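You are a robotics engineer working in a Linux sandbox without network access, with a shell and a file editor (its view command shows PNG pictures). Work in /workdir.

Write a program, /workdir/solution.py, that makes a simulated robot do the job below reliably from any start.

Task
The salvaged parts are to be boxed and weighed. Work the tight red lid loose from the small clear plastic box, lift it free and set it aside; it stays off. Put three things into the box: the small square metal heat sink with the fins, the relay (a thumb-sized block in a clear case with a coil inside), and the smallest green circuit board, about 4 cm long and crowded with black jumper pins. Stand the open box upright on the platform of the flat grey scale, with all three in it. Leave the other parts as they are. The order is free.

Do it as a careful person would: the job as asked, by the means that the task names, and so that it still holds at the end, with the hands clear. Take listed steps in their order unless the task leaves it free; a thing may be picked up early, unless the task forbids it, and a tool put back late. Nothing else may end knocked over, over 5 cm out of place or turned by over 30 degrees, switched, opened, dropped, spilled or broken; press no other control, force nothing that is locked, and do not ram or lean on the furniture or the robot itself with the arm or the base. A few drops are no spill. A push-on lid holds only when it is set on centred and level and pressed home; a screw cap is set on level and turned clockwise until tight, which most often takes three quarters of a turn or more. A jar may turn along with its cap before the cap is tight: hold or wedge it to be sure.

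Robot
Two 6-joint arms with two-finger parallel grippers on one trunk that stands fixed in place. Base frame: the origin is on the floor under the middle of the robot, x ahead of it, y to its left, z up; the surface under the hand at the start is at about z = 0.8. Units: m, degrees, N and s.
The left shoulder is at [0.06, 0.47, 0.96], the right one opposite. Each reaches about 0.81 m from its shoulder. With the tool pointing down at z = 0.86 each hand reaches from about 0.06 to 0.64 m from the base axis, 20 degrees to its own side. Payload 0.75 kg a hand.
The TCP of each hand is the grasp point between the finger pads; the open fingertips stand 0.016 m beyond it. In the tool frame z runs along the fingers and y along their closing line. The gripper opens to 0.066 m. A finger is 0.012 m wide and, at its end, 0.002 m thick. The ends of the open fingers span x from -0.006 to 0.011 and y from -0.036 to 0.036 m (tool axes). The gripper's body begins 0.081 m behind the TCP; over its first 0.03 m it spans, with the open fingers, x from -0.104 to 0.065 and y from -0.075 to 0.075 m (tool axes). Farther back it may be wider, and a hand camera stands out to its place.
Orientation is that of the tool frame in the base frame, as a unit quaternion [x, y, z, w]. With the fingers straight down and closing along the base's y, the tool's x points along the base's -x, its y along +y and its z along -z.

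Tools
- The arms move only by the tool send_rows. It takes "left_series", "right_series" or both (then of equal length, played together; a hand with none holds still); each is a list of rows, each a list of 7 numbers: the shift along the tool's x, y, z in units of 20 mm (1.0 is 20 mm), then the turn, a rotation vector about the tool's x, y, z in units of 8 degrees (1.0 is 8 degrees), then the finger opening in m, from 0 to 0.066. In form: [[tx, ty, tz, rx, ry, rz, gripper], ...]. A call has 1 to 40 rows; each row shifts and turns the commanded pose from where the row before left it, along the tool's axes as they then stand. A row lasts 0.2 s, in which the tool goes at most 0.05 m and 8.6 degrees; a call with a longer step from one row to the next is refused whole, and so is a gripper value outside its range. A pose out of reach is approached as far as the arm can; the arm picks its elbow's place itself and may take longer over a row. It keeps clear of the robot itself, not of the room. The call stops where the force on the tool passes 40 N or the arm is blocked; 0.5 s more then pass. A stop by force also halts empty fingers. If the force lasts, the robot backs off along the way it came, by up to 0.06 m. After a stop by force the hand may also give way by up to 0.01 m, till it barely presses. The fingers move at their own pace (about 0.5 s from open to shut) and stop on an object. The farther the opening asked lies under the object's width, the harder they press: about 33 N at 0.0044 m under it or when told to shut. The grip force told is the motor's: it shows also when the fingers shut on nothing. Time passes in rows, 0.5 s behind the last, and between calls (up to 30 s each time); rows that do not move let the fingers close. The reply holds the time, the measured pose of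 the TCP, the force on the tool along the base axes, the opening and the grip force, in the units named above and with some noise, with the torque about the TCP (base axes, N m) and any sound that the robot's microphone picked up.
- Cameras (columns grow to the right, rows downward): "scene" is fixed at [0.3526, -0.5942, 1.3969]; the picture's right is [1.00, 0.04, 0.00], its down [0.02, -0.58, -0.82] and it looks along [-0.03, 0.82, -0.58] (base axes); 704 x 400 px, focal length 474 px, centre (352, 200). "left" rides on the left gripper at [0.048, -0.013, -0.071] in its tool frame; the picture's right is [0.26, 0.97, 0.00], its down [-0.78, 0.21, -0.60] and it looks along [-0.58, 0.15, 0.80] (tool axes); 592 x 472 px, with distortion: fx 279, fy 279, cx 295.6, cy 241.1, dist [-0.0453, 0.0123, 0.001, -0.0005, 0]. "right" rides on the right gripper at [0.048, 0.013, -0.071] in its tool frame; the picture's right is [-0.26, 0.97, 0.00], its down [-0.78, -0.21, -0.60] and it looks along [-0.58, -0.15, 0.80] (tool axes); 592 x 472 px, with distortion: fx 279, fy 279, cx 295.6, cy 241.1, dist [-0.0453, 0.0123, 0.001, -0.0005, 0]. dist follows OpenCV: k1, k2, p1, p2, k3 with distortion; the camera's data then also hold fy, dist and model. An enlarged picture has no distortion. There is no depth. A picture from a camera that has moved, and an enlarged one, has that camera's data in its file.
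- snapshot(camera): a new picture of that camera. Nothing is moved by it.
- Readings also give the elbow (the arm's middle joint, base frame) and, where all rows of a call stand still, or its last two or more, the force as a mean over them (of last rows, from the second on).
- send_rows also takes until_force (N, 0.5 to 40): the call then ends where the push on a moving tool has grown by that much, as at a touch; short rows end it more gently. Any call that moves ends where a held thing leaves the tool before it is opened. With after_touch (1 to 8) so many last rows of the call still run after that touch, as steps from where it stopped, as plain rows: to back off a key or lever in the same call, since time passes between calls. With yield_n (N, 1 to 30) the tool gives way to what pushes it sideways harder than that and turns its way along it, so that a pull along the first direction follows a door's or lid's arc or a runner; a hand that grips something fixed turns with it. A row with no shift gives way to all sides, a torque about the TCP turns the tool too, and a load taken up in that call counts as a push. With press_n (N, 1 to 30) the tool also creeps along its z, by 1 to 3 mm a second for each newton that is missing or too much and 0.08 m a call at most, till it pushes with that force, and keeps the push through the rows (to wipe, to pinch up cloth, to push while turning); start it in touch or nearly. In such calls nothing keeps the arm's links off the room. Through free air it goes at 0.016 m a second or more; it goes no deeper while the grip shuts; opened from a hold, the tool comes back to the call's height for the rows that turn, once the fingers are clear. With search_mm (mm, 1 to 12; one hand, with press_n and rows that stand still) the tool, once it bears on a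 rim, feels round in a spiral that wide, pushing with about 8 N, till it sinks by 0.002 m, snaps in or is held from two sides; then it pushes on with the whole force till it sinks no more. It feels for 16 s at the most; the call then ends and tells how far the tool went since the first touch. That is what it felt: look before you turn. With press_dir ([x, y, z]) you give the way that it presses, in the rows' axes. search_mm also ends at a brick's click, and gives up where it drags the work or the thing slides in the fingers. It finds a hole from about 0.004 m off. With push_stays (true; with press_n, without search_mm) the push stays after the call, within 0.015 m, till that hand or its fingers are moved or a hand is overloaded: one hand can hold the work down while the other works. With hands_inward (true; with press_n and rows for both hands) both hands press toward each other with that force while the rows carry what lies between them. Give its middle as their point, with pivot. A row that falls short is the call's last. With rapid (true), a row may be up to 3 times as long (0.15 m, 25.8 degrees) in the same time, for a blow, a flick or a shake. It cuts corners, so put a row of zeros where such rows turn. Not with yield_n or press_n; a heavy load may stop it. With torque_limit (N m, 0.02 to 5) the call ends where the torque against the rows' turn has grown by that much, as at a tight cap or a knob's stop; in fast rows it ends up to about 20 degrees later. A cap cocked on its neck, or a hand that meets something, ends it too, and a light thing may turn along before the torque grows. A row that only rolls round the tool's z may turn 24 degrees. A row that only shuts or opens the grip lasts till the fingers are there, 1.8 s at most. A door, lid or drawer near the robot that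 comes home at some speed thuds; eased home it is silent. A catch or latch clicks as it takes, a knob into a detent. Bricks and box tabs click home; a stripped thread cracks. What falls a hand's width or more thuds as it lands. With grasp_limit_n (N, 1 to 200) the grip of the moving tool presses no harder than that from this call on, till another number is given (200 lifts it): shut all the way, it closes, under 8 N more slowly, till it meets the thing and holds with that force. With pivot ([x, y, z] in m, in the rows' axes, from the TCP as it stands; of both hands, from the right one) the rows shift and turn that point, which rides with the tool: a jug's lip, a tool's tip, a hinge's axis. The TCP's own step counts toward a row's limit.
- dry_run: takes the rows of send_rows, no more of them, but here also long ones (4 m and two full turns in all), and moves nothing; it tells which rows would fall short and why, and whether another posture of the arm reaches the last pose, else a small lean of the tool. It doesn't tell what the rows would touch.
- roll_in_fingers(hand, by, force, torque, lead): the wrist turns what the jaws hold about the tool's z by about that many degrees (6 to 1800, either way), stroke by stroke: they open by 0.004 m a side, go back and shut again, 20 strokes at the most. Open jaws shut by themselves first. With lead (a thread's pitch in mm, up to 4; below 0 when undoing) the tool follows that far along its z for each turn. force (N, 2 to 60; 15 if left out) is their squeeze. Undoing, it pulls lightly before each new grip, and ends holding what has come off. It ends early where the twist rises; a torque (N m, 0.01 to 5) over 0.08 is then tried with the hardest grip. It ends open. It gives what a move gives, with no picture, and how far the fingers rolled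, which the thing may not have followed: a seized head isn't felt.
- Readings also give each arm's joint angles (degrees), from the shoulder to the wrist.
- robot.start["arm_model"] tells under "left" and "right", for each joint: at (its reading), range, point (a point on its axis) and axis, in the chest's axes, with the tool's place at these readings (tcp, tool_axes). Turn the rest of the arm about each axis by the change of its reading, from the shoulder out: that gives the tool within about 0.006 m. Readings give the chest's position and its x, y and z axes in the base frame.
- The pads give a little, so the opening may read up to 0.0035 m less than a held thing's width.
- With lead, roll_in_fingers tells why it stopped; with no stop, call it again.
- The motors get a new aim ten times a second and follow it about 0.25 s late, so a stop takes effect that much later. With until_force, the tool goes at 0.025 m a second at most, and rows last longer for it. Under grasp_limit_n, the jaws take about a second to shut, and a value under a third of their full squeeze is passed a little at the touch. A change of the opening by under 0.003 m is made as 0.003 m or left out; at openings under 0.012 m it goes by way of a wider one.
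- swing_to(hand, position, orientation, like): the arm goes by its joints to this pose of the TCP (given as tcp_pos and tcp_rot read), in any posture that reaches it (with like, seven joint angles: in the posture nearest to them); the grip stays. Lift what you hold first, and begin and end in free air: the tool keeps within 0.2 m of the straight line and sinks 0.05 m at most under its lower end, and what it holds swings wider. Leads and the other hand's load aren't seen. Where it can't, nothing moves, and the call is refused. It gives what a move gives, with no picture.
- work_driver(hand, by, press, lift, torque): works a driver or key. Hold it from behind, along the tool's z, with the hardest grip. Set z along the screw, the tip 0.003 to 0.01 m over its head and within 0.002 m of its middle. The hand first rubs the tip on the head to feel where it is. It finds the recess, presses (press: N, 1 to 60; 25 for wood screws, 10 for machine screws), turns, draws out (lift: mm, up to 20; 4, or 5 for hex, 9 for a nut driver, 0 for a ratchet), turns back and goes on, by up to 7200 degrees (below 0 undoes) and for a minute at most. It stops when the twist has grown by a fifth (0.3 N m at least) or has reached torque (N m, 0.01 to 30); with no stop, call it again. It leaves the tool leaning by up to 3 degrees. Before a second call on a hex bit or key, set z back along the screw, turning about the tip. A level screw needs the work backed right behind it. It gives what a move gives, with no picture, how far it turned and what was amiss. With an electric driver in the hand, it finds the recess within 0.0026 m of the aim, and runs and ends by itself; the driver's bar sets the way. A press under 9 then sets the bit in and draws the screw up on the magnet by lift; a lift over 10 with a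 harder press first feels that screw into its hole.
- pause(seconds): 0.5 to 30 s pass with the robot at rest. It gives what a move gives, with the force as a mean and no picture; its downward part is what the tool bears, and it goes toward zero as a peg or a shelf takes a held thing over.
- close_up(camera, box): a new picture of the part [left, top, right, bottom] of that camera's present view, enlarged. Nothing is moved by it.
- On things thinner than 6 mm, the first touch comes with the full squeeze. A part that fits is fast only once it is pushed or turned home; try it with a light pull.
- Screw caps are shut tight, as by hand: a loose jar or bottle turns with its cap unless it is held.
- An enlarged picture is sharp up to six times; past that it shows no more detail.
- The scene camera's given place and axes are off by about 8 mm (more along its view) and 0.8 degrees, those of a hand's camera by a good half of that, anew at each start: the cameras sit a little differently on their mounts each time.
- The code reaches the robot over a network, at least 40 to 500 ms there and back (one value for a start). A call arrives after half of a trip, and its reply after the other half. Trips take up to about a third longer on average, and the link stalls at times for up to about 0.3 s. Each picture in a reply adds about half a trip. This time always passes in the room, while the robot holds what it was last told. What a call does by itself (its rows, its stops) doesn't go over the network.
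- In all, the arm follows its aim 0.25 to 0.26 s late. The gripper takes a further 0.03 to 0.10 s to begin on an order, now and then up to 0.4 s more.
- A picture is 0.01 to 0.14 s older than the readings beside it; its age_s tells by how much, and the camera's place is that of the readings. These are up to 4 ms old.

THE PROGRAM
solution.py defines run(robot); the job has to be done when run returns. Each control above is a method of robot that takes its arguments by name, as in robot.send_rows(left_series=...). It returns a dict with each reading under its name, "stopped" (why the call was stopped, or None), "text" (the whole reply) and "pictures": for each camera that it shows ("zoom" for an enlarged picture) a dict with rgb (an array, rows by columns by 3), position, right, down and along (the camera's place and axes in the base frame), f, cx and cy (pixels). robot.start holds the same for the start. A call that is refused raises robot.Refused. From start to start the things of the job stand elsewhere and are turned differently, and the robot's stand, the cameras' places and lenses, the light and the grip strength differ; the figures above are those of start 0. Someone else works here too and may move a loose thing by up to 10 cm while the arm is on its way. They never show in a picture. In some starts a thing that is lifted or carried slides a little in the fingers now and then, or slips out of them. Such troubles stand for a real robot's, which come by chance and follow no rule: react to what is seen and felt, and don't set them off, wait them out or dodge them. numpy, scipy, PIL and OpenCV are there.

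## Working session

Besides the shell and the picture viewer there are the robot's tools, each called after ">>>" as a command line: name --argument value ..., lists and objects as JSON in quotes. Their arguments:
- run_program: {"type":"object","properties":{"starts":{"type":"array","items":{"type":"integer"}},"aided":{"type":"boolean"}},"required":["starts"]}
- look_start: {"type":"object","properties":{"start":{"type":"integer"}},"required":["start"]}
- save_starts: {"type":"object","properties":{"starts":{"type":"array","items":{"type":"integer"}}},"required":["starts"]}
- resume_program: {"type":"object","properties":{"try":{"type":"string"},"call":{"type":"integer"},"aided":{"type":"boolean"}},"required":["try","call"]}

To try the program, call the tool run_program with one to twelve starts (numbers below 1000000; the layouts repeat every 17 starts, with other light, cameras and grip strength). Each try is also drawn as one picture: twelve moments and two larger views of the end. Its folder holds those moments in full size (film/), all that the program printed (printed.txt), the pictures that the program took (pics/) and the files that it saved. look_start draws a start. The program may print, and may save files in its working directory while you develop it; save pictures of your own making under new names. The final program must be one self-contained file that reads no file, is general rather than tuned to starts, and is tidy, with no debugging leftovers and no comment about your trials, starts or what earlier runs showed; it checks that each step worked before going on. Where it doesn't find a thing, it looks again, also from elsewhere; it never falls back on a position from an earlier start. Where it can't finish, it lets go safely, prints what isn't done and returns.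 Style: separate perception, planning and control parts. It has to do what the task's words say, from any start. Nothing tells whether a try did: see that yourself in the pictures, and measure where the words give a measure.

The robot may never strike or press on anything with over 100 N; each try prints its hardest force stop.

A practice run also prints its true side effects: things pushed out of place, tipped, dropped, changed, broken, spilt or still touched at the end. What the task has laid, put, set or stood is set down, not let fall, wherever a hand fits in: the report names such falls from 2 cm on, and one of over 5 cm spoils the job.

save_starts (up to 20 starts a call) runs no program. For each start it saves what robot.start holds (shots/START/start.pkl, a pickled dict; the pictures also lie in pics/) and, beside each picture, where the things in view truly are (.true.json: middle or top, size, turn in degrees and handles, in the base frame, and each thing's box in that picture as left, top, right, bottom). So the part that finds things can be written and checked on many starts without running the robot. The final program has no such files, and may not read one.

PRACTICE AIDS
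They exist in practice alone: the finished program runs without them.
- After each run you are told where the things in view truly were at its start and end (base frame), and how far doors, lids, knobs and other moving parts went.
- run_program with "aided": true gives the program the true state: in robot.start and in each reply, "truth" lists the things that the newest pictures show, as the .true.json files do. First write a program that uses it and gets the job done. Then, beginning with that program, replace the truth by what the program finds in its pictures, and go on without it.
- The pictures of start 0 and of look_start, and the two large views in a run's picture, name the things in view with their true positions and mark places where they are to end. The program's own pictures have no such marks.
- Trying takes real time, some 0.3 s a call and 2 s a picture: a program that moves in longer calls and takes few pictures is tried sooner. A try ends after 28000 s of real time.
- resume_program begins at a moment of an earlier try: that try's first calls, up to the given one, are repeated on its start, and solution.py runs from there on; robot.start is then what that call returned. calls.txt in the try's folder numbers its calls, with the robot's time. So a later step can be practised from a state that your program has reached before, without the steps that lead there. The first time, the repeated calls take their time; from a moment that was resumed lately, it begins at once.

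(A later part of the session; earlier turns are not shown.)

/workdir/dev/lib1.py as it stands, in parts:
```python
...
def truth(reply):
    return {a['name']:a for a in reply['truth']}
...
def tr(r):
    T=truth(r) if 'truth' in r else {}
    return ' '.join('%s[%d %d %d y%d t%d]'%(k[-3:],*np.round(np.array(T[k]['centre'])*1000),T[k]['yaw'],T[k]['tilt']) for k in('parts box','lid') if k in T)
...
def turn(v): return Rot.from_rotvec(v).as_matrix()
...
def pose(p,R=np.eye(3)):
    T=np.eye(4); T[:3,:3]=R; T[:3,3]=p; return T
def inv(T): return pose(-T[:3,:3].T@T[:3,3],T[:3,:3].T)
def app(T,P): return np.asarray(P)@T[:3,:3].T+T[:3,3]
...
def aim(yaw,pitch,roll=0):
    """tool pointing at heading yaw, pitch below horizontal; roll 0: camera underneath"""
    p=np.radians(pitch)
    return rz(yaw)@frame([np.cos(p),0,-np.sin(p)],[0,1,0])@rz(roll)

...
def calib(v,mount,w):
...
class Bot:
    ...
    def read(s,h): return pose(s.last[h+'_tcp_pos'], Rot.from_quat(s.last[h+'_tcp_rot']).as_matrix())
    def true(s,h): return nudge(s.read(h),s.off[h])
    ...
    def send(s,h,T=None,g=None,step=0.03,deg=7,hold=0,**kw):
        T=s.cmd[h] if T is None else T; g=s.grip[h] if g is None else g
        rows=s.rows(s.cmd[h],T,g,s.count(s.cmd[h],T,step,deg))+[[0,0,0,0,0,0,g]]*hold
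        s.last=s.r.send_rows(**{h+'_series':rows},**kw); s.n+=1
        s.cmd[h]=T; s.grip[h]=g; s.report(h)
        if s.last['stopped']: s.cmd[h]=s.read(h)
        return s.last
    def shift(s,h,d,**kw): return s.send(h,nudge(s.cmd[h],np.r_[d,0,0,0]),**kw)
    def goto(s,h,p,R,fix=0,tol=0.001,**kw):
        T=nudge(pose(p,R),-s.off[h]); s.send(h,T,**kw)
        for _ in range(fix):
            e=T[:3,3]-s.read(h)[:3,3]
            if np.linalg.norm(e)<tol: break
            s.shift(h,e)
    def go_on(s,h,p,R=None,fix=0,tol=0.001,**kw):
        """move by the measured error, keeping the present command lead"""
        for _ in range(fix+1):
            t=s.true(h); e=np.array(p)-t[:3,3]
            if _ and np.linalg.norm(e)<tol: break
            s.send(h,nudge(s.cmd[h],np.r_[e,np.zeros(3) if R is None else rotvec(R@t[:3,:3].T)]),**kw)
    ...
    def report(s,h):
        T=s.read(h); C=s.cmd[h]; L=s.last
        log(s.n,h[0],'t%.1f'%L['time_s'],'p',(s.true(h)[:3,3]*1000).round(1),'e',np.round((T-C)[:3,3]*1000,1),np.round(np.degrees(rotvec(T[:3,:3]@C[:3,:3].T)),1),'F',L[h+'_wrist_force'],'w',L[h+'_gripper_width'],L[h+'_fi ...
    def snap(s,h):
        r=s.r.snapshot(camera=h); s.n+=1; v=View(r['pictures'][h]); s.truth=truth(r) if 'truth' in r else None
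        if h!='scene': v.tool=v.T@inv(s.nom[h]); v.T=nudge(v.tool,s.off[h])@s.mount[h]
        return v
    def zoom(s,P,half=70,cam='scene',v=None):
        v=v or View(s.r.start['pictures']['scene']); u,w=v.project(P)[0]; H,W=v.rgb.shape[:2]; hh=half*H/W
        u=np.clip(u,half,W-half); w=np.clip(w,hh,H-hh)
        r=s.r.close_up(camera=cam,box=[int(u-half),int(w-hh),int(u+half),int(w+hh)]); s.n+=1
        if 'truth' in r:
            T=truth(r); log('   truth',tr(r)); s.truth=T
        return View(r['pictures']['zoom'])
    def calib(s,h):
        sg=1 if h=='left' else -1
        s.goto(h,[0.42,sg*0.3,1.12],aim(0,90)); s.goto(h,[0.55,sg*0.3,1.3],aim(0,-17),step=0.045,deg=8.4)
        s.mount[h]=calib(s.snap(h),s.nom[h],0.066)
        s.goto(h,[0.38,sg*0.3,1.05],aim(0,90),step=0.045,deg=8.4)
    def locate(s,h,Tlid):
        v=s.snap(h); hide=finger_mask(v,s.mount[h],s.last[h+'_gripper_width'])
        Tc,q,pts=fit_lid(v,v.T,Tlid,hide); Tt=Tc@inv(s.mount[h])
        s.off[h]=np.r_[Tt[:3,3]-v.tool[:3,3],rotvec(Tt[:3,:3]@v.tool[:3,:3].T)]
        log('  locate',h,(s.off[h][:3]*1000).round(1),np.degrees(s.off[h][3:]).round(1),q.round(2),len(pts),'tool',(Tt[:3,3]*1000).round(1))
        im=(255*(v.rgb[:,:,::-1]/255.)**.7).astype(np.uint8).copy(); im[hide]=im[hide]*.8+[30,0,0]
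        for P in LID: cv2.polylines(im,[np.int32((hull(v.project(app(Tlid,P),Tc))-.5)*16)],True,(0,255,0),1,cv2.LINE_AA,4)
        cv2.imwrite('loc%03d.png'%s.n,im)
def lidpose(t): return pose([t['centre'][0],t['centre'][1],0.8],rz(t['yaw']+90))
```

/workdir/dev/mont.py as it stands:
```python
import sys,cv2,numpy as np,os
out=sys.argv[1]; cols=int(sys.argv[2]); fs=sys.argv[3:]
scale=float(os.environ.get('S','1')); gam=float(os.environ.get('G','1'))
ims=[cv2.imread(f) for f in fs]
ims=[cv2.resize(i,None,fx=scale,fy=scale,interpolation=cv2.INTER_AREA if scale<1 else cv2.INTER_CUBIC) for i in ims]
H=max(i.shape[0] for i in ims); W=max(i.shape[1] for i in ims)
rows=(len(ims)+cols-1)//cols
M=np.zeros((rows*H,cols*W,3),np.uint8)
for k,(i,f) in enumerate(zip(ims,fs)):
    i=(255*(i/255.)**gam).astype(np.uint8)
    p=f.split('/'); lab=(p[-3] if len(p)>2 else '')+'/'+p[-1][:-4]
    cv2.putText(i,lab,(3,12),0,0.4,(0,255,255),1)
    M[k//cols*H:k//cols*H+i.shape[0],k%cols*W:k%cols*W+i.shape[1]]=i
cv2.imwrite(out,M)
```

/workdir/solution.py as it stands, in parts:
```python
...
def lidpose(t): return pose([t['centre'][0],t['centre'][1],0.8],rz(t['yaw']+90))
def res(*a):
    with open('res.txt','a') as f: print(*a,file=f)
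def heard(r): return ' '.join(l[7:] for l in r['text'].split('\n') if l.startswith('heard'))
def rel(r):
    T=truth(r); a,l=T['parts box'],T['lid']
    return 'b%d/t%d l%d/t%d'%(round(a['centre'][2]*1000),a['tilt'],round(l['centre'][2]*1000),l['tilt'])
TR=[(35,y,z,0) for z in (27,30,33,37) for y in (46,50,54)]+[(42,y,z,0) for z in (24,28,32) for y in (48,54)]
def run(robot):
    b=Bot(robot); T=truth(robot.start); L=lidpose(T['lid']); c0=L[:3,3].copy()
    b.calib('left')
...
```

View /workdir/dev/m1.png

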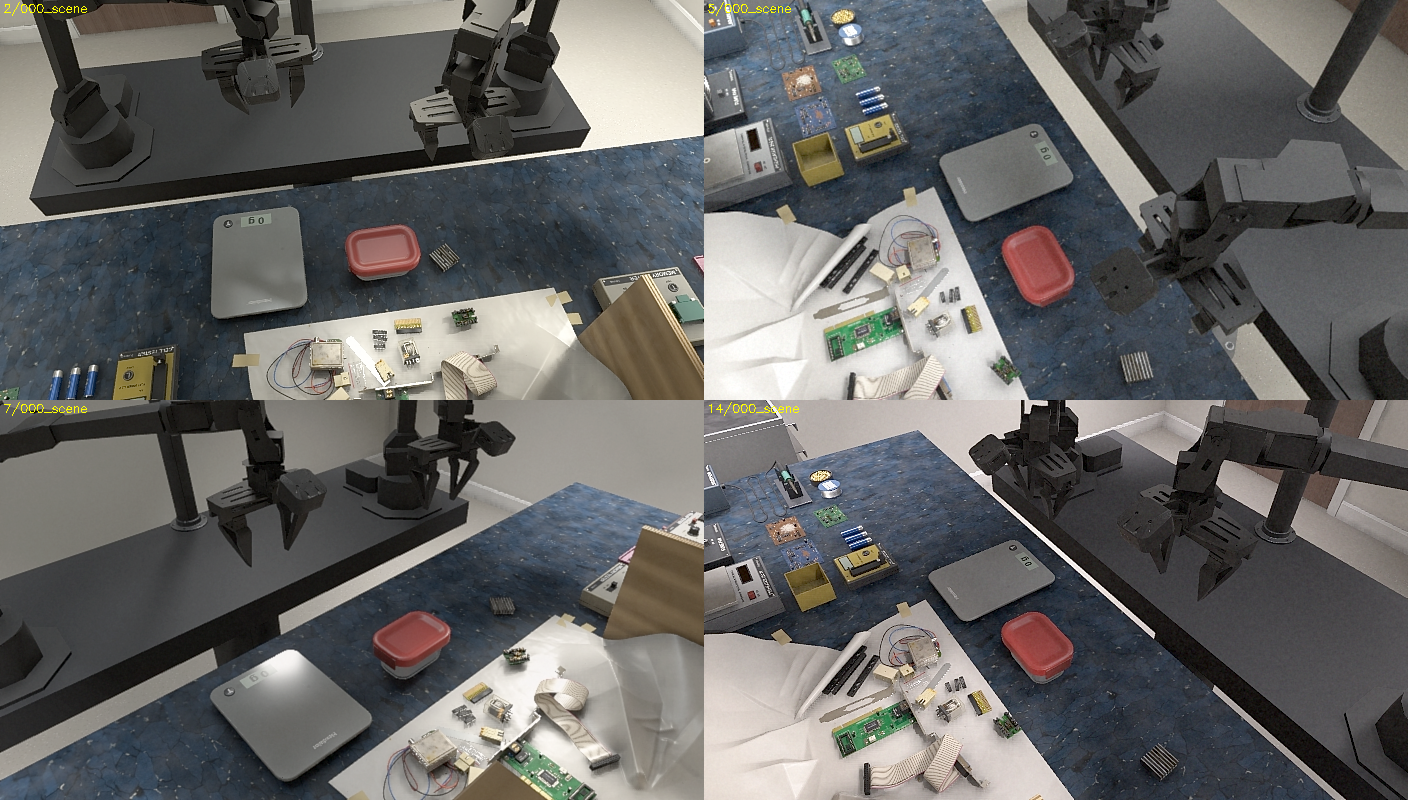

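```bash
cd /workdir; python3 - <<'EOF'
s=open('dev/lib1.py').read()
s=s.replace("""        T=s.read(h); C=s.cmd[h]; L=s.last
""","""        T=s.read(h); C=s.cmd[h]; L=s.last
        with open('track.txt','a') as f: print(json.dumps(dict(h=h,T=T.tolist(),C=C.tolist(),q=L[h+'_joint angles'],F=L[h+'_wrist_force'],st=L['stopped'])),file=f)
""")
s+='''
def res(*a):
    with open('res.txt','a') as f: print(*a,file=f)
def heard(r): return ' '.join(l[7:] for l in r['text'].split('\\n') if l.startswith('heard'))
def rel(r):
    T=truth(r)
    return ' '.join('%s%d/t%d'%(k[-3],round(T[k]['centre'][2]*1000),T[k]['tilt']) for k in('parts box','lid') if k in T)
'''
open('dev/lib1.py','w').write(s)
EOF
cat > dev/e7.py <<'EOF'
def run(robot):
    b=Bot(robot); T=truth(robot.start); L=lidpose(T['lid']); c0=L[:3,3].copy()
    b.calib('left'); b.calib('right')
    yaw=-90
    for (g,z,push) in [(0.03,23,12),(0.03,23,20),(0.0,23,12),(0.052,23,12),(0.052,23,20),(0.03,27,16),(0.052,28,16),(0.015,20,16)]:
        T=truth(b.last); L=lidpose(T['lid']); yaw=T['lid']['yaw']
        P=lambda *p: app(L,np.array(p)/1000)
        RL=aim(yaw,32); RR=aim(yaw+180,40)
        b.goto('left',P(0,130,130),aim(yaw,55),g=0.066); b.goto('right',P(0,-120,100),RR)
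        b.goto('left',P(0,105,55),RL); b.goto('right',P(0,-105,55),RR)
        b.locate('left',L); b.locate('right',L); b.go_on('right',P(0,-98,50),RR,fix=1); b.locate('right',L)
        b.send('left',g=g,hold=2)
        b.go_on('left',P(0,85,z),RL,fix=1)
        b.go_on('right',P(0,-70,44),RR,fix=1,step=0.01)
        b.send('right',g=0,hold=4)
        y0={0:69,0.015:69,0.03:67,0.052:57}[g]
        b.go_on('left',P(0,y0,z),RL,step=0.01,fix=1)
        cl,cr=b.cmd['left'].copy(),b.cmd['right'].copy()
        def show(i,hs):
            Lb=lidpose(truth(b.last)['parts box']); t=b.true('left')
            res('   ',i,'L',(app(inv(Lb),t[:3,3])*1000).round(0),'p%.0f'%np.degrees(-np.arcsin(t[2,2])),'R',(app(inv(Lb),b.true('right')[:3,3])*1000).round(0),np.round(b.last['left_wrist_force']),np.round(b.last['right_wrist_force']),rel(b.last),b.last['right_gripper_width'],hs,(b.last['stopped'] or '')[:20])
        res((g,z,push)); show('at','')
        b.shift('left',-L[:3,1]*push/1000,step=0.005); hs=heard(b.last); show('push',hs)
        for i in range(5):
            if 'pop' in hs or b.last['stopped']: break
            C=b.cmd['left']; t=b.true('left'); tip=np.array([0,0,0.017])
            Rn=turn(np.radians(5)*L[:3,0])@C[:3,:3]
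            b.send('left',pose(app(C,tip)-Rn@tip,Rn),deg=2.5); hs=heard(b.last); show(i,hs)
        b.send('left',pose(cl[:3,3]+L[:3,1]*0.012,cl[:3,:3]),step=0.01); show('back',heard(b.last))
        b.go_on('left',P(0,100,30),RL)
        b.send('right',g=0.066,hold=3); hs=heard(b.last)
        b.go_on('right',P(0,-110,55),RR)
        res('    end',tr(b.last),hs)
        T=truth(b.last); L=lidpose(T['lid'])
        b.goto('left',P(0,110,120),aim(yaw,55))
        b.goto('left',P(0,0,110),aim(-45,85),g=0.0)
        b.go_on('left',P(0,0,80)); b.shift('left',[0,0,-0.028],step=0.004); res('    press',tr(b.last),heard(b.last))
        b.goto('left',P(0,0,130),aim(-45,85))
EOF
cat dev/lib1.py dev/e7.py > solution.py
```

```text
(no output)
```

>>> run_program --starts '[13]' --aided true

```text
start 13: the program ran to its end; ended at 387 s after 255 calls; force stops 0; side effects: none; picture: runs/013_start13/film.png
truly, at the start (base frame, m): parts box middle [0.42, 0.08, 0.826], turned -90.0 degrees; heat sink middle [0.421, 0.323, 0.807], turned 51.0 degrees; jumper board middle [0.56, 0.223, 0.811], turned 60.0 degrees; clear relay middle [0.598, 0.092, 0.812], turned -83.0 degrees; parts scale pan top [0.398, -0.15, 0.818], turned -90.0 degrees; lid middle [0.42, 0.08, 0.851], turned -90.0 degrees; parts scale middle [0.38, -0.15, 0.809], turned -90.0 degrees; chip tester power switch middle [0.567, 0.494, 0.845], slid to 0.0 (shut 0.0, open 0.012); parts scale tare button middle [0.294, -0.205, 0.819], slid to -0.0 (shut 0.0, open 0.002); chip tester middle [0.595, 0.52, 0.828], turned -90.0 degrees; tin signal modulator middle [0.578, -0.043, 0.813], turned -98.0 degrees; 20-pin memory chip marked 006 middle [0.554, 0.05, 0.805], turned -102.0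 degrees; red wire middle [0.581, -0.067, 0.803]; 20-pin memory chip marked 005 middle [0.564, 0.049, 0.805], turned -112.0 degrees; printer port bracket middle [0.627, 0.178, 0.813], turned -82.0 degrees; orange wire middle [0.589, -0.066, 0.805]
truly, at the end (base frame, m): parts box middle [0.42, 0.093, 0.826], turned -83.0 degrees; heat sink middle [0.421, 0.323, 0.807], turned 51.0 degrees; jumper board middle [0.56, 0.223, 0.811], turned 60.0 degrees; clear relay middle [0.598, 0.092, 0.812], turned -83.0 degrees; lid middle [0.42, 0.093, 0.851], turned -83.0 degrees; parts scale middle [0.38, -0.15, 0.809], turned -90.0 degrees; 20-pin memory chip marked 006 middle [0.554, 0.05, 0.805], turned -102.0 degrees; 20-pin memory chip marked 005 middle [0.564, 0.049, 0.805], turned -112.0 degrees; tin signal modulator middle [0.578, -0.043, 0.813], turned -98.0 degrees; red wire middle [0.581, -0.067, 0.803]; 16-pin memory chip middle [0.578, 0.046, 0.805], turned -98.0 degrees; edge connector adapter middle [0.55, 0.101, 0.804], turned -95.0 degrees; orange wire middle [0.589, -0.066, 0.805]; blue wire middle [0.59, -0.081, 0.804]; slot cover middle [0.597, 0.022, 0.805], turned -59.0 degrees; black wire middle [0.601, -0.072, 0.807]
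truly, parts that move: chip tester power switch slides from 0 (shut) to 12 (open) mm: 0 at the start, 0 to 0 on the way, 0 at the end; parts scale tare button slides from 0 (shut) to 2 (open) mm: -0 at the start, -0 to -0 on the way, -0 at the end; cell contact slider slides from 0 (shut) to 7 (open) mm: 0 at the start, 0 to 0 on the way, 0 at the end; cell tester load key slides from 0 (shut) to 2 (open) mm: -0 at the start, -0 to -0 on the way, -0 at the end
```

```bash
cd /workdir; cat runs/013_start13/res.txt | tr -s ' '
```

```text
(0.03, 23, 12)
 at L [-0. 66. 23.] p32 R [ 1. -70. 44.] [-12. 7. 7.] [-10. -10. 5.] b826/t0 l852/t0 0.0488 
 push L [-1. 63. 20.] p33 R [ 1. -70. 44.] [-12. 10. 5.] [ -7. -10. 5.] b826/t0 l851/t0 0.0488 
 0 L [ 0. 61. 20.] p37 R [ 1. -70. 44.] [-1. 10. 2.] [ -6. -11. 6.] b826/t0 l851/t0 0.0488 
 1 L [-0. 62. 21.] p42 R [ 1. -69. 44.] [-4. 11. 2.] [ -6. -13. 6.] b827/t1 l852/t1 0.0488 
 2 L [-1. 62. 21.] p47 R [ 1. -70. 43.] [-4. 14. 4.] [ -5. -13. 7.] b827/t1 l852/t1 0.0488 
 3 L [-1. 64. 22.] p52 R [ 2. -70. 43.] [-4. 14. 5.] [ -6. -14. 6.] b827/t1 l852/t1 0.0488 
 4 L [-2. 65. 22.] p57 R [ 2. -69. 43.] [-9. 18. 6.] [ -5. -14. 7.] b827/t1 l852/t1 0.0488 
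 back L [ 5. 75. 26.] p32 R [ 1. -70. 44.] [ 3. -2. 5.] [-5. -7. 4.] b830/t3 l855/t3 0.0488 
 end box[420 82 826 y-89 t0] lid[420 82 851 y-89 t0] 
 press box[421 81 826 y-89 t0] lid[421 81 851 y-89 t0] 
(0.03, 23, 20)
 at L [-0. 66. 24.] p32 R [ 0. -70. 44.] [-13. 6. 7.] [-6. -7. 3.] b826/t0 l852/t0 0.0488 
 push L [-1. 60. 19.] p33 R [ 1. -70. 44.] [-8. 13. 6.] [ -4. -13. 5.] b827/t1 l852/t1 0.0488 
 0 L [-1. 61. 20.] p37 R [ 1. -69. 44.] [-4. 12. 2.] [ -5. -12. 6.] b827/t0 l852/t0 0.0488 
 1 L [-1. 61. 20.] p42 R [ 1. -69. 43.] [-4. 15. 3.] [ -5. -14. 7.] b827/t1 l852/t1 0.0488 
 2 L [-2. 62. 21.] p47 R [ 1. -69. 43.] [-7. 16. 6.] [ -5. -14. 6.] b828/t1 l853/t1 0.0488 
 3 L [-2. 64. 21.] p52 R [ 1. -69. 43.] [-4. 16. 4.] [ -4. -15. 7.] b828/t2 l853/t2 0.0488 
 4 L [-3. 64. 22.] p57 R [ 1. -69. 43.] [-7. 19. 6.] [ -3. -17. 7.] b828/t2 l853/t2 0.0488 
 back L [ 7. 76. 26.] p33 R [ 1. -69. 44.] [ 4. -2. 6.] [-6. -6. 4.] b830/t3 l855/t3 0.0488 
 end box[420 84 826 y-88 t0] lid[420 84 851 y-88 t0] 
 press box[420 83 826 y-88 t0] lid[421 83 851 y-88 t0] 
(0.0, 23, 12)
 at L [ 0. 68. 22.] p32 R [ -1. -70. 44.] [-13. 6. 6.] [-7. -7. 4.] b826/t0 l851/t0 0.0488 
 push L [ 2. 66. 20.] p33 R [ -1. -70. 44.] [-14. 15. 6.] [-7. -9. 5.] b826/t0 l851/t0 0.0488 
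 0 L [ 0. 64. 19.] p37 R [ 0. -71. 44.] [-4. 11. 3.] [ -6. -10. 5.] b826/t0 l851/t0 0.0488 
 1 L [-0. 63. 20.] p42 R [ 1. -71. 44.] [-3. 11. 2.] [ -6. -10. 5.] b826/t0 l851/t0 0.0488 
 2 L [ 0. 62. 21.] p47 R [ -0. -71. 43.] [-3. 11. 3.] [ -5. -12. 7.] b826/t0 l851/t0 0.0488 
 3 L [-1. 64. 21.] p52 R [ -0. -71. 43.] [-3. 12. 3.] [ -5. -12. 5.] b827/t0 l852/t0 0.0488 
 4 L [-1. 65. 21.] p58 R [ 0. -71. 43.] [-6. 14. 4.] [ -5. -12. 6.] b826/t0 l852/t0 0.0488 
 back L [ 5. 76. 25.] p32 R [ -0. -71. 43.] [ 3. -2. 5.] [-8. -8. 4.] b828/t2 l853/t2 0.0488 
 end box[419 87 826 y-87 t0] lid[419 87 851 y-87 t0] 
 press box[420 86 826 y-87 t0] lid[420 86 851 y-87 t0] 
(0.052, 23, 12)
 at L [-2. 57. 23.] p32 R [ 1. -69. 44.] [-12. 7. 7.] [-10. -10. 4.] b826/t0 l852/t0 0.0488 
 push L [-0. 51. 21.] p32 R [ 0. -69. 44.] [-14. 14. 8.] [ -9. -10. 6.] b826/t0 l851/t0 0.0488 
 0 L [-1. 50. 20.] p37 R [ 1. -69. 44.] [-7. 11. 5.] [ -7. -10. 5.] b826/t0 l851/t0 0.0488 
 1 L [-1. 48. 21.] p42 R [ 1. -69. 44.] [-5. 10. 5.] [ -7. -10. 6.] b826/t0 l851/t0 0.0488 
 2 L [-1. 47. 21.] p47 R [ 1. -69. 44.] [-4. 8. 4.] [ -7. -10. 5.] b826/t0 l851/t0 0.0488 
 3 L [-1. 46. 21.] p52 R [ 1. -69. 44.] [-0. 6. 1.] [-7. -9. 5.] b826/t0 l851/t0 0.0488 
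 4 L [-2. 48. 21.] p57 R [ 1. -69. 44.] [-7. 10. 2.] [-4. -9. 5.] b827/t0 l852/t0 0.0488 
 back L [ 2. 65. 25.] p32 R [ 1. -69. 44.] [ 4. -2. 5.] [-2. -4. 4.] b827/t1 l852/t1 0.0488 
 end box[420 89 826 y-86 t0] lid[420 89 851 y-86 t0] 
 press box[420 88 826 y-86 t0] lid[421 88 851 y-86 t0] 
(0.052, 23, 20)
 at L [-0. 56. 23.] p32 R [ 0. -70. 44.] [-10. 7. 7.] [-12. -11. 4.] b826/t0 l852/t0 0.0488 
 push L [ 1. 51. 22.] p32 R [ -0. -70. 44.] [-15. 21. 11.] [ -8. -14. 6.] b826/t0 l851/t0 0.0488 
 0 L [ 1. 48. 20.] p37 R [ 1. -70. 44.] [-9. 19. 7.] [ -9. -12. 6.] b826/t0 l851/t0 0.0488 
 1 L [ 0. 48. 20.] p42 R [ 0. -70. 44.] [-6. 15. 5.] [ -7. -13. 6.] b826/t0 l851/t0 0.0488 
 2 L [-1. 47. 21.] p47 R [ 0. -70. 44.] [-3. 12. 4.] [ -7. -13. 6.] b826/t0 l851/t0 0.0488 
 3 L [-0. 45. 22.] p52 R [ 0. -70. 44.] [-4. 12. 2.] [ -7. -13. 6.] b826/t0 l851/t0 0.0488 
 4 L [-1. 46. 22.] p57 R [ -0. -70. 44.] [-8. 15. 3.] [ -6. -12. 7.] b827/t0 l852/t0 0.0488 
 back L [ 4. 55. 27.] p39 R [ -0. -70. 44.] [-3. 3. 0.] [-1. 0. 0.] b827/t1 l853/t1 0.0488 stopped in row 3 (le
 end box[419 90 826 y-85 t0] lid[419 90 851 y-85 t0] 
 press box[420 90 826 y-85 t0] lid[420 90 851 y-85 t0] 
(0.03, 27, 16)
 at L [ 1. 67. 28.] p32 R [ 0. -69. 44.] [-12. 6. 7.] [-7. -7. 3.] b826/t0 l851/t0 0.0488 
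 push L [ 0. 65. 25.] p33 R [ 1. -69. 44.] [-17. 22. 10.] [ -8. -13. 6.] b826/t0 l851/t0 0.0488 
 0 L [-2. 62. 20.] p37 R [ 1. -69. 44.] [-5. 14. -0.] [ -9. -14. 5.] b826/t0 l851/t0 0.0488 
 1 L [-3. 63. 21.] p42 R [ 1. -69. 44.] [-5. 14. 1.] [ -8. -15. 6.] b827/t0 l852/t0 0.0488 
 2 L [-1. 63. 21.] p48 R [ 0. -69. 44.] [-4. 13. 0.] [ -7. -15. 6.] b827/t1 l852/t1 0.0488 
 3 L [-2. 65. 22.] p53 R [ 0. -69. 44.] [-6. 17. 2.] [ -5. -16. 6.] b827/t1 l852/t1 0.0488 
 4 L [-3. 66. 22.] p58 R [ 0. -69. 43.] [-10. 18. -0.] [ -5. -16. 8.] b827/t1 l852/t1 0.0488 
 back L [ 5. 74. 31.] p32 R [ 1. -69. 44.] [ 3. -3. 6.] [-8. -8. 4.] b831/t4 l856/t4 0.0488 
 end box[418 93 826 y-85 t0] lid[418 93 851 y-85 t0] 
 press box[419 92 826 y-85 t0] lid[419 92 851 y-85 t0] 
(0.052, 28, 16)
 at L [ 1. 56. 28.] p32 R [ -0. -69. 44.] [-12. 7. 6.] [-9. -7. 4.] b826/t0 l851/t0 0.0488 
 push L [ 1. 51. 26.] p33 R [ 0. -69. 44.] [-16. 19. 10.] [-10. -12. 5.] b826/t0 l851/t0 0.0488 
 0 L [-0. 49. 20.] p38 R [ -0. -69. 44.] [-4. 1. 0.] [-1. 0. -0.] b826/t0 l851/t0 0.0488 stopped in row 2 (le
 back L [-1. 68. 24.] p33 R [ -0. -69. 44.] [ 8. -5. -1.] [ 0. 1. -1.] b826/t0 l851/t0 0.0488 
 end box[424 90 826 y-85 t0] lid[424 90 851 y-85 t0] 
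 press box[425 89 826 y-85 t0] lid[425 89 851 y-85 t0] 
(0.015, 20, 16)
 at L [-0. 69. 20.] p32 R [ 0. -69. 44.] [-10. 5. 7.] [-8. -6. 4.] b826/t0 l851/t0 0.0488 
 push L [ 0. 66. 19.] p32 R [ 0. -70. 44.] [-12. 17. 8.] [ -9. -13. 4.] b826/t0 l851/t0 0.0488 
 0 L [ 0. 66. 19.] p37 R [ -0. -69. 44.] [-6. 14. 7.] [ -7. -14. 5.] b826/t0 l851/t0 0.0488 
 1 L [-1. 64. 20.] p42 R [ -1. -70. 44.] [-2. 12. 5.] [ -6. -14. 6.] b826/t0 l851/t0 0.0488 
 2 L [-2. 65. 21.] p47 R [ -0. -69. 44.] [-3. 13. 5.] [ -6. -14. 7.] b826/t0 l852/t0 0.0488 
 3 L [-2. 66. 21.] p52 R [ -1. -69. 44.] [-4. 13. 6.] [ -5. -16. 6.] b827/t0 l852/t0 0.0488 
 4 L [-2. 67. 21.] p57 R [ 0. -69. 44.] [-9. 16. 6.] [ -5. -16. 7.] b826/t0 l852/t0 0.0488 
 back L [ 8. 78. 22.] p32 R [ -1. -69. 44.] [ 3. -3. 6.] [-6. -6. 4.] b828/t1 l853/t1 0.0488 
 end box[422 91 826 y-83 t0] lid[422 91 851 y-83 t0] 
 press box[423 90 826 y-83 t0] lid[423 90 851 y-83 t0] 
```

```bash
cd /workdir; cat > dev/e7b.py <<'EOF'
def run(robot):
    b=Bot(robot); T=truth(robot.start); L=lidpose(T['lid']); c0=L[:3,3].copy()
    b.calib('left'); b.calib('right')
    for (g,z,push) in [(0.052,23,20),(0.02,23,20)]:
        T=truth(b.last); L=lidpose(T['lid']); yaw=T['lid']['yaw']
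        P=lambda *p: app(L,np.array(p)/1000)
        RL=aim(yaw,32); RR=aim(yaw+180,40)
        b.goto('left',P(0,130,130),aim(yaw,55),g=0.066); b.goto('right',P(0,-120,100),RR)
        b.goto('left',P(0,105,55),RL); b.goto('right',P(0,-105,55),RR)
        b.locate('left',L); b.locate('right',L); b.go_on('right',P(0,-98,50),RR,fix=1); b.locate('right',L)
        b.send('left',g=g,hold=2)
        b.go_on('left',P(0,85,z),RL,fix=1)
        b.go_on('right',P(0,-70,44),RR,fix=1,step=0.01)
        b.send('right',g=0,hold=4)
        y0={0:69,0.02:69,0.03:67,0.052:57}[g]
        b.go_on('left',P(0,y0,z),RL,step=0.01,fix=1)
        cl,cr=b.cmd['left'].copy(),b.cmd['right'].copy()
        def show(i,hs):
            Lb=lidpose(truth(b.last)['parts box']); t=b.true('left')
            res('   ',i,'L',(app(inv(Lb),t[:3,3])*1000).round(0),'p%.0f'%np.degrees(-np.arcsin(t[2,2])),b.last['left_gripper_width'],np.round(b.last['left_wrist_force']),b.last['left_moment'],np.round(b.last['right_wrist_force']),tr(b.last),hs,(b.last['stopped'] or '')[:20])
            b.snap('left'); b.zoom(P(0,60,30),60)
        res((g,z,push)); show('at','')
        b.shift('left',-L[:3,1]*push/1000,step=0.005); hs=heard(b.last); show('push',hs)
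        for i in range(2):
            C=b.cmd['left']; t=b.true('left'); tip=np.array([0,0,0.017])
            Rn=turn(np.radians(12)*L[:3,0])@C[:3,:3]
            b.send('left',pose(app(C,tip)-Rn@tip,Rn),deg=2.5); hs=heard(b.last); show(i,hs)
        b.send('left',pose(cl[:3,3]+L[:3,1]*0.022,cl[:3,:3]),step=0.01)
        b.go_on('left',P(0,100,30),RL)
        b.send('right',g=0.066,hold=3); hs=heard(b.last)
        b.go_on('right',P(0,-110,55),RR)
EOF
cat dev/lib1.py dev/e7b.py > solution.py
```

```text
(no output)
```

>>> run_program --starts '[2]' --aided true

```text
start 2: the program ran to its end; ended at 81 s after 72 calls; force stops 0; side effects: heat sink is still touched; picture: runs/014_start2/film.png
truly, at the start (base frame, m): parts box middle [0.42, 0.08, 0.826], turned -90.0 degrees; heat sink middle [0.431, 0.198, 0.807], turned 117.0 degrees; jumper board middle [0.553, 0.2, 0.811], turned -88.0 degrees; clear relay middle [0.598, 0.092, 0.812], turned -83.0 degrees; parts scale pan top [0.398, -0.15, 0.818], turned -90.0 degrees; lid middle [0.42, 0.08, 0.851], turned -90.0 degrees; parts scale tare button middle [0.294, -0.205, 0.819], slid to -0.0 (shut 0.0, open 0.002); parts scale middle [0.38, -0.15, 0.809], turned -90.0 degrees; edge connector adapter middle [0.55, 0.101, 0.804], turned -95.0 degrees; 20-pin memory chip marked 006 middle [0.554, 0.05, 0.805], turned -102.0 degrees; 20-pin memory chip marked 005 middle [0.564, 0.049, 0.805], turned -112.0 degrees; printer port bracket middle [0.627, 0.178, 0.813], turned -82.0 degrees; 16-pin memory chip middle [0.578, 0.046, 0.805], turned -98.0 degrees; nylon plug middle [0.618, 0.045, 0.808], turned -66.0 degrees; ribbon cable middle [0.669, 0.164, 0.818], its own corners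 [[0.634, 0.199, 0.807], [0.64, 0.166, 0.806], [0.742, 0.112, 0.804], [0.754, 0.144, 0.805]], 73% lying open; slot cover middle [0.597, 0.022, 0.805], turned -59.0 degrees
truly, at the end (base frame, m): parts box middle [0.42, 0.082, 0.826], turned -84.0 degrees; heat sink middle [0.434, 0.226, 0.807], turned 114.0 degrees; jumper board middle [0.553, 0.2, 0.811], turned -88.0 degrees; clear relay middle [0.598, 0.092, 0.812], turned -83.0 degrees; lid middle [0.42, 0.082, 0.851], turned -84.0 degrees; parts scale middle [0.38, -0.15, 0.809], turned -90.0 degrees; 20-pin memory chip marked 006 middle [0.554, 0.05, 0.805], turned -102.0 degrees; tin signal modulator middle [0.578, -0.043, 0.813], turned -98.0 degrees; edge connector adapter middle [0.55, 0.101, 0.804], turned -95.0 degrees; 20-pin memory chip marked 005 middle [0.564, 0.049, 0.805], turned -112.0 degrees; red wire middle [0.581, -0.067, 0.803]; orange wire middle [0.589, -0.066, 0.805]; 16-pin memory chip middle [0.578, 0.046, 0.805], turned -98.0 degrees; blue wire middle [0.59, -0.081, 0.804]; black wire middle [0.601, -0.072, 0.807]; slot cover middle [0.597, 0.022, 0.805], turned -59.0 degrees
truly, parts that move: parts scale tare button slides from 0 (shut) to 2 (open) mm: -0 at the start, -0 to -0 on the way, -0 at the end; chip tester test key slides from 0 (shut) to 2 (open) mm: -0 at the start, -0 to -0 on the way, -0 at the end; test socket lid turns from 0 (shut) to 105 (open) degrees: -0 at the start, -0 to -0 on the way, -0 at the end; cell contact slider slides from 0 (shut) to 7 (open) mm: 0 at the start, 0 to 0 on the way, 0 at the end; cell tester load key slides from 0 (shut) to 2 (open) mm: -0 at the start, -0 to -0 on the way, -0 at the end
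```

```bash
cd /workdir; d=runs/014_start2; cat $d/res.txt | tr -s ' '; S=0.7 G=0.6 python3 dev/mont.py dev/m1.png 4 $(ls $d/pics/*zoom.png) $(ls $d/pics/*zoom.png | while read f; do n=$(basename $f _zoom.png); printf "$d/pics/%03d_left.png\n" $((10#$n-1)); done)
```

```text
(0.052, 23, 20)
 at L [-0. 57. 22.] p32 0.0521 [-9. 6. 5.] [-0.29, 0.21, -0.19] [-7. -6. 4.] box[421 81 826 y-89 t0] lid[421 81 852 y-89 t0] 
 push L [-0. 52. 20.] p33 0.0527 [-8. 18. 8.] [-0.12, 0.22, -0.65] [ -5. -12. 6.] box[429 76 826 y-89 t0] lid[429 76 851 y-89 t0] 
 0 L [-2. 50. 20.] p45 0.0533 [-8. 18. 5.] [-0.24, 0.33, -0.24] [ -5. -12. 6.] box[430 75 826 y-89 t0] lid[430 75 851 y-89 t0] 
 1 L [-2. 51. 20.] p57 0.053 [-4. 16. 4.] [-0.59, 0.45, -0.43] [ -4. -12. 7.] box[430 74 826 y-89 t0] lid[430 74 852 y-89 t0] 
(0.02, 23, 20)
 at L [ 2. 68. 21.] p32 0.0208 [-6. 8. 11.] [0.04, -0.08, -0.29] [-8. -7. 4.] box[423 84 826 y-87 t0] lid[423 84 851 y-87 t0] 
 push L [ 3. 67. 20.] p33 0.0195 [-14. 28. 18.] [-0.11, -0.05, -0.49] [ -9. -16. 7.] box[428 79 826 y-87 t0] lid[428 79 851 y-87 t0] 
 0 L [ 1. 66. 20.] p44 0.0201 [-6. 22. 13.] [-0.3, 0.01, -0.28] [ -7. -16. 7.] box[431 76 826 y-87 t0] lid[431 76 851 y-87 t0] 
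 1 L [-0. 69. 20.] p57 0.0201 [-6. 21. 11.] [-0.72, 0.3, 0.07] [ -6. -20. 8.] box[433 72 827 y-86 t0] lid[433 72 852 y-86 t0] 
```

View /workdir/dev/m1.png

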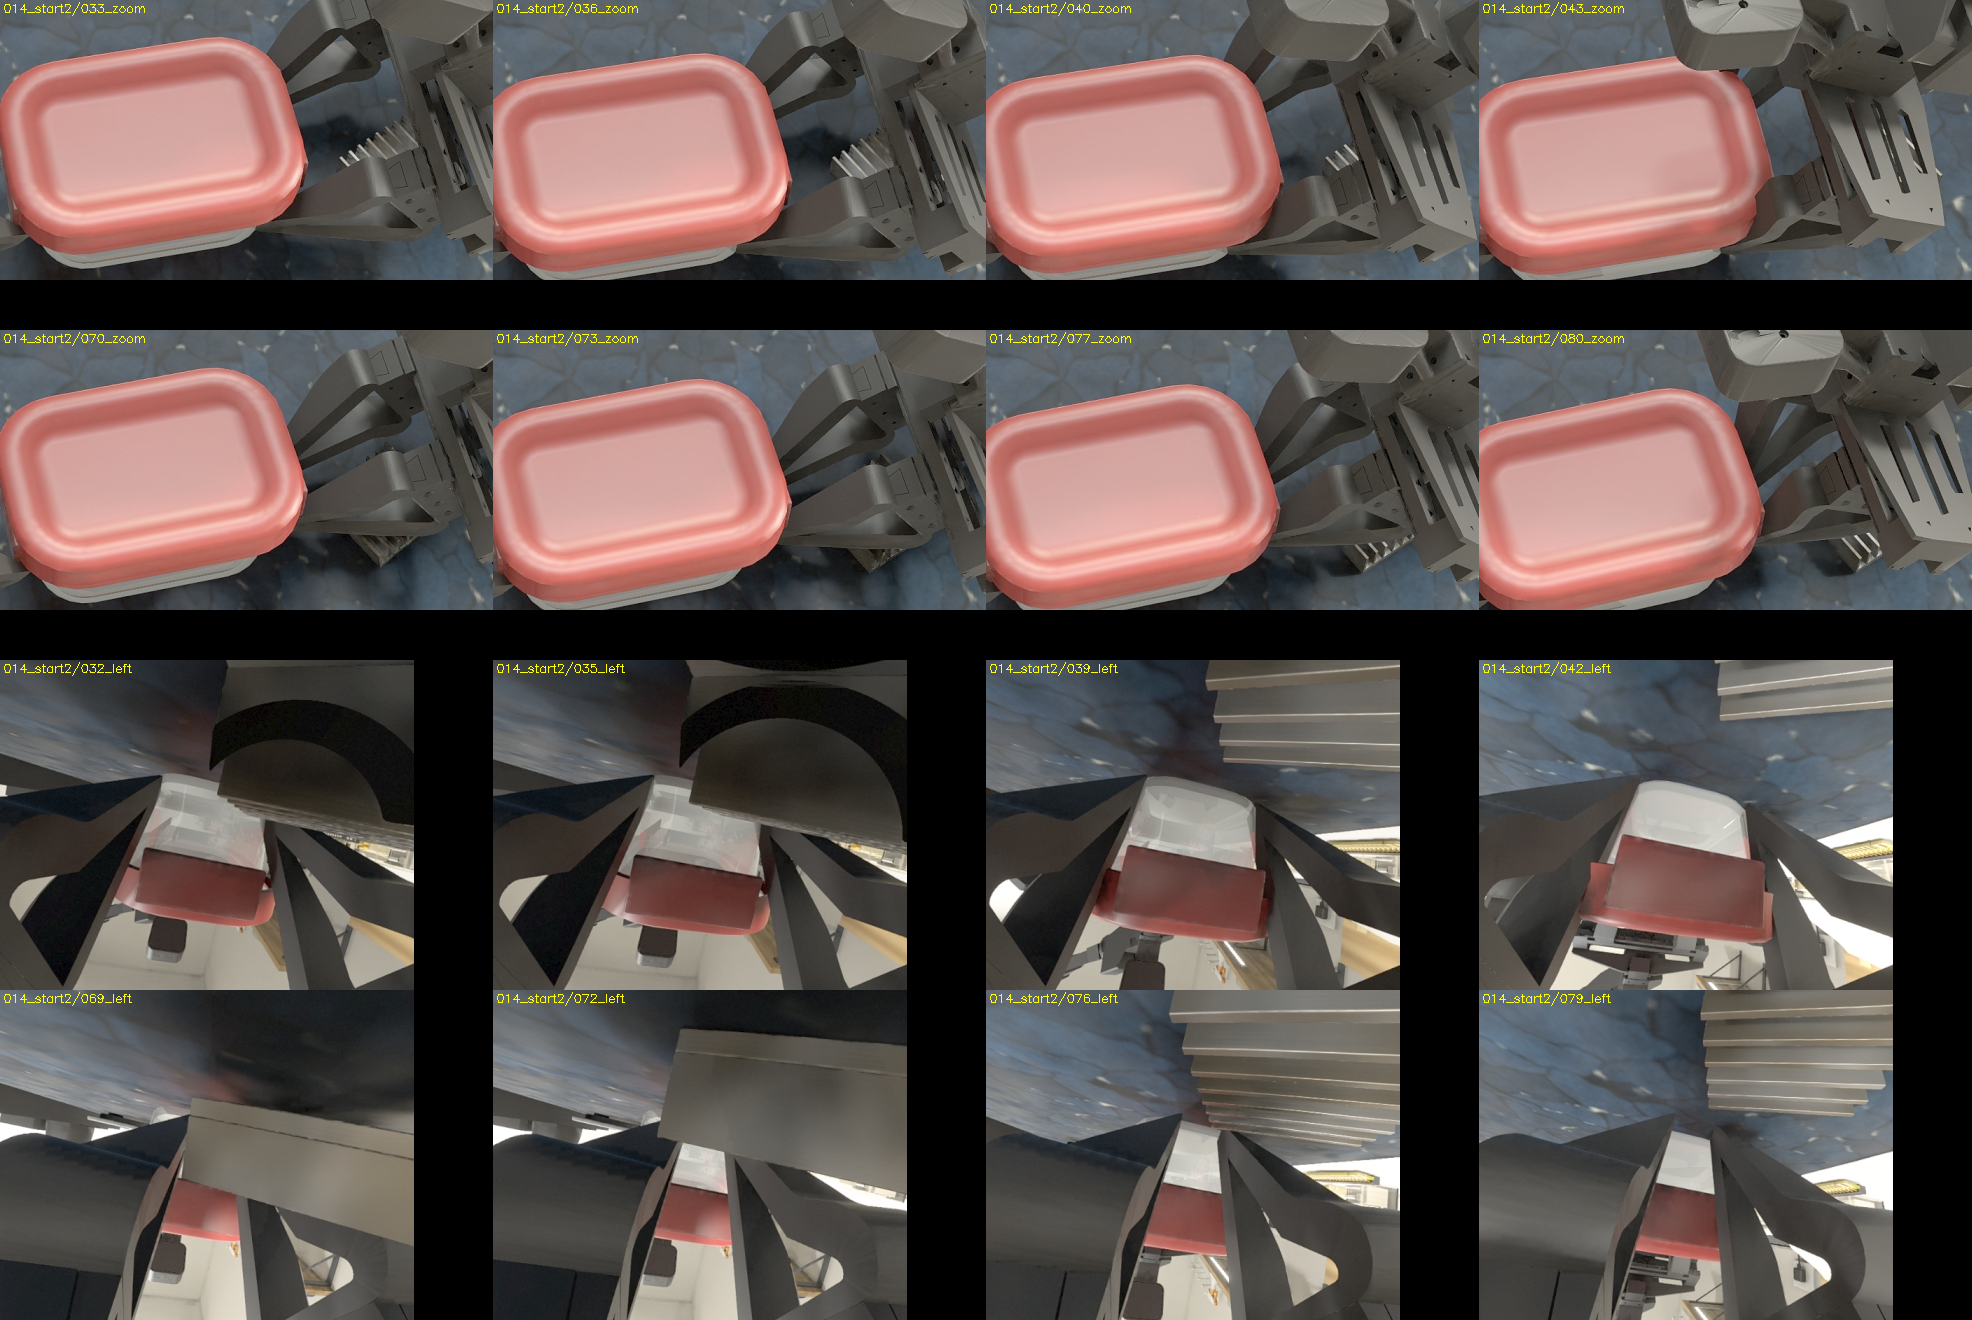

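```bash
cd /workdir; cat > dev/e8.py <<'EOF'
def run(robot):
    b=Bot(robot); T=truth(robot.start); L=lidpose(T['lid']); c0=L[:3,3].copy()
    b.calib('left'); b.calib('right')
    for (mode,par,act) in [('V',0,'roll'),('S',(22,-2,48),'roll'),('S',(22,-2,48),'lift'),('S',(35,-5,45),'roll'),('S',(35,-5,45),'lift'),('V',0,'roll-'),('S',(12,-1,48),'roll')]:
        T=truth(b.last); L=lidpose(T['lid']); yaw=T['lid']['yaw']
        P=lambda *p: app(L,np.array(p)/1000)
        RL=aim(yaw,35); RR=aim(yaw+180,40)
        b.goto('left',P(0,130,130),aim(yaw,55),g=0.066); b.goto('right',P(0,-120,100),RR)
        b.goto('left',P(0,105,55),RL); b.goto('right',P(0,-105,55),RR)
        b.locate('left',L); b.locate('right',L); b.go_on('right',P(0,-98,50),RR,fix=1); b.locate('right',L)
        def show(i,hs):
            Lb=lidpose(truth(b.last)['parts box']); t=b.true('left')
            res('   ',i,'L',(app(inv(Lb),t[:3,3])*1000).round(0),b.last['left_gripper_width'],np.round(b.last['left_wrist_force']),'R',(app(inv(Lb),b.true('right')[:3,3])*1000).round(0),np.round(b.last['right_wrist_force']),np.round(b.last['right_moment'],1),rel(b.last),b.last['right_gripper_width'],hs,(b.last['stopped'] or '')[:20])
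        res((mode,par,act))
        if mode=='V':
            b.send('left',g=0.052,hold=2)
            b.go_on('left',P(0,85,23),RL,fix=1)
            b.go_on('right',P(0,-70,44),RR,fix=1,step=0.01); b.send('right',g=0,hold=4)
            b.go_on('left',P(0,57,23),RL,step=0.01,fix=1)
            b.shift('left',-L[:3,1]*0.02,step=0.005); hs=heard(b.last); back=L[:3,1]
        else:
            d,x,y=par; RL=aim(yaw+d,35); back=L[:3,:3]@np.array([-np.sin(np.radians(d)),np.cos(np.radians(d)),0])
            tip=P(x,y-14,21)
            b.go_on('left',tip+back*0.075+[0,0,0.027],RL,fix=1); b.locate('left',L)
            b.go_on('left',tip+back*0.05,RL,fix=1)
            b.go_on('left',tip+back*0.014,RL,fix=1,step=0.008); show('in',heard(b.last))
            b.send('left',g=0.0,hold=4); hs=heard(b.last); show('shut',hs)
            T=truth(b.last); L=lidpose(T['lid']); RR=aim(T['lid']['yaw']+180,40)
            b.go_on('right',P(0,-70,44),RR,fix=1,step=0.01); b.send('right',g=0,hold=4); hs+=heard(b.last)
        show('held',hs); cr=b.cmd['right'].copy()
        for i in range(5):
            if 'pop' in hs or b.last['stopped']: break
            C=b.cmd['right']
            if act=='lift': b.shift('right',[0,0,0.01],step=0.005)
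            else: b.send('right',pose(C[:3,3],turn(np.radians(5 if act=='roll' else -5)*L[:3,1])@C[:3,:3]),deg=2.5)
            hs=heard(b.last); show(i,hs)
        b.send('right',cr,step=0.005,deg=3)
        b.send('left',g=0.066,hold=3)
        b.shift('left',back*0.06+[0,0,0.01],step=0.01)
        b.send('right',g=0.066,hold=3); hs=heard(b.last)
        b.go_on('right',P(0,-110,55),RR)
        res('    end',tr(b.last),hs)
        T=truth(b.last); L=lidpose(T['lid'])
        b.goto('left',P(0,110,120),aim(yaw,55))
        b.goto('left',P(0,0,110),aim(-45,85),g=0.0)
        b.go_on('left',P(0,0,80)); b.shift('left',[0,0,-0.028],step=0.004); res('    press',tr(b.last),heard(b.last))
        b.goto('left',P(0,0,130),aim(-45,85))
EOF
cat dev/lib1.py dev/e8.py > solution.py
```

```text
(no output)
```

>>> run_program --starts '[13]' --aided true

```text
start 13: the program ran to its end; ended at 412 s after 241 calls; force stops 17, the hardest at 53 N; side effects: none; picture: runs/015_start13/film.png
truly, at the start (base frame, m): parts box middle [0.42, 0.08, 0.826], turned -90.0 degrees; heat sink middle [0.421, 0.323, 0.807], turned 51.0 degrees; jumper board middle [0.56, 0.223, 0.811], turned 60.0 degrees; clear relay middle [0.598, 0.092, 0.812], turned -83.0 degrees; parts scale pan top [0.398, -0.15, 0.818], turned -90.0 degrees; lid middle [0.42, 0.08, 0.851], turned -90.0 degrees; parts scale middle [0.38, -0.15, 0.809], turned -90.0 degrees; chip tester power switch middle [0.567, 0.494, 0.845], slid to 0.0 (shut 0.0, open 0.012); parts scale tare button middle [0.294, -0.205, 0.819], slid to -0.0 (shut 0.0, open 0.002); chip tester middle [0.595, 0.52, 0.828], turned -90.0 degrees; tin signal modulator middle [0.578, -0.043, 0.813], turned -98.0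 degrees; 20-pin memory chip marked 006 middle [0.554, 0.05, 0.805], turned -102.0 degrees; red wire middle [0.581, -0.067, 0.803]; 20-pin memory chip marked 005 middle [0.564, 0.049, 0.805], turned -112.0 degrees; printer port bracket middle [0.627, 0.178, 0.813], turned -82.0 degrees; orange wire middle [0.589, -0.066, 0.805]
truly, at the end (base frame, m): parts box middle [0.491, 0.114, 0.827], turned -16.0 degrees; heat sink middle [0.421, 0.323, 0.807], turned 51.0 degrees; jumper board middle [0.56, 0.223, 0.811], turned 60.0 degrees; clear relay middle [0.598, 0.092, 0.812], turned -83.0 degrees; parts scale pan top [0.386, -0.161, 0.818], turned -91.0 degrees; lid middle [0.444, 0.065, 0.836], turned -35.0 degrees; glue flake middle [0.521, -0.067, 0.802], turned -70.0 degrees; tin signal modulator middle [0.578, -0.043, 0.813], turned -98.0 degrees; red wire middle [0.581, -0.067, 0.803]; 20-pin memory chip marked 006 middle [0.554, 0.05, 0.805], turned -102.0 degrees; orange wire middle [0.589, -0.066, 0.805]; 20-pin memory chip marked 005 middle [0.564, 0.049, 0.805], turned -112.0 degrees; blue wire middle [0.59, -0.081, 0.804]; 16-pin memory chip middle [0.578, 0.046, 0.805], turned -98.0 degrees; black wire middle [0.601, -0.072, 0.807]; slot cover middle [0.597, 0.022, 0.805], turned -59.0 degrees
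truly, parts that move: chip tester power switch slides from 0 (shut) to 12 (open) mm: 0 at the start, 0 to 0 on the way, 0 at the end; parts scale tare button slides from 0 (shut) to 2 (open) mm: -0 at the start, -0 to -0 on the way, -0 at the end; cell contact slider slides from 0 (shut) to 7 (open) mm: 0 at the start, 0 to 0 on the way, 0 at the end; cell tester load key slides from 0 (shut) to 2 (open) mm: -0 at the start, -0 to -0 on the way, -0 at the end
```

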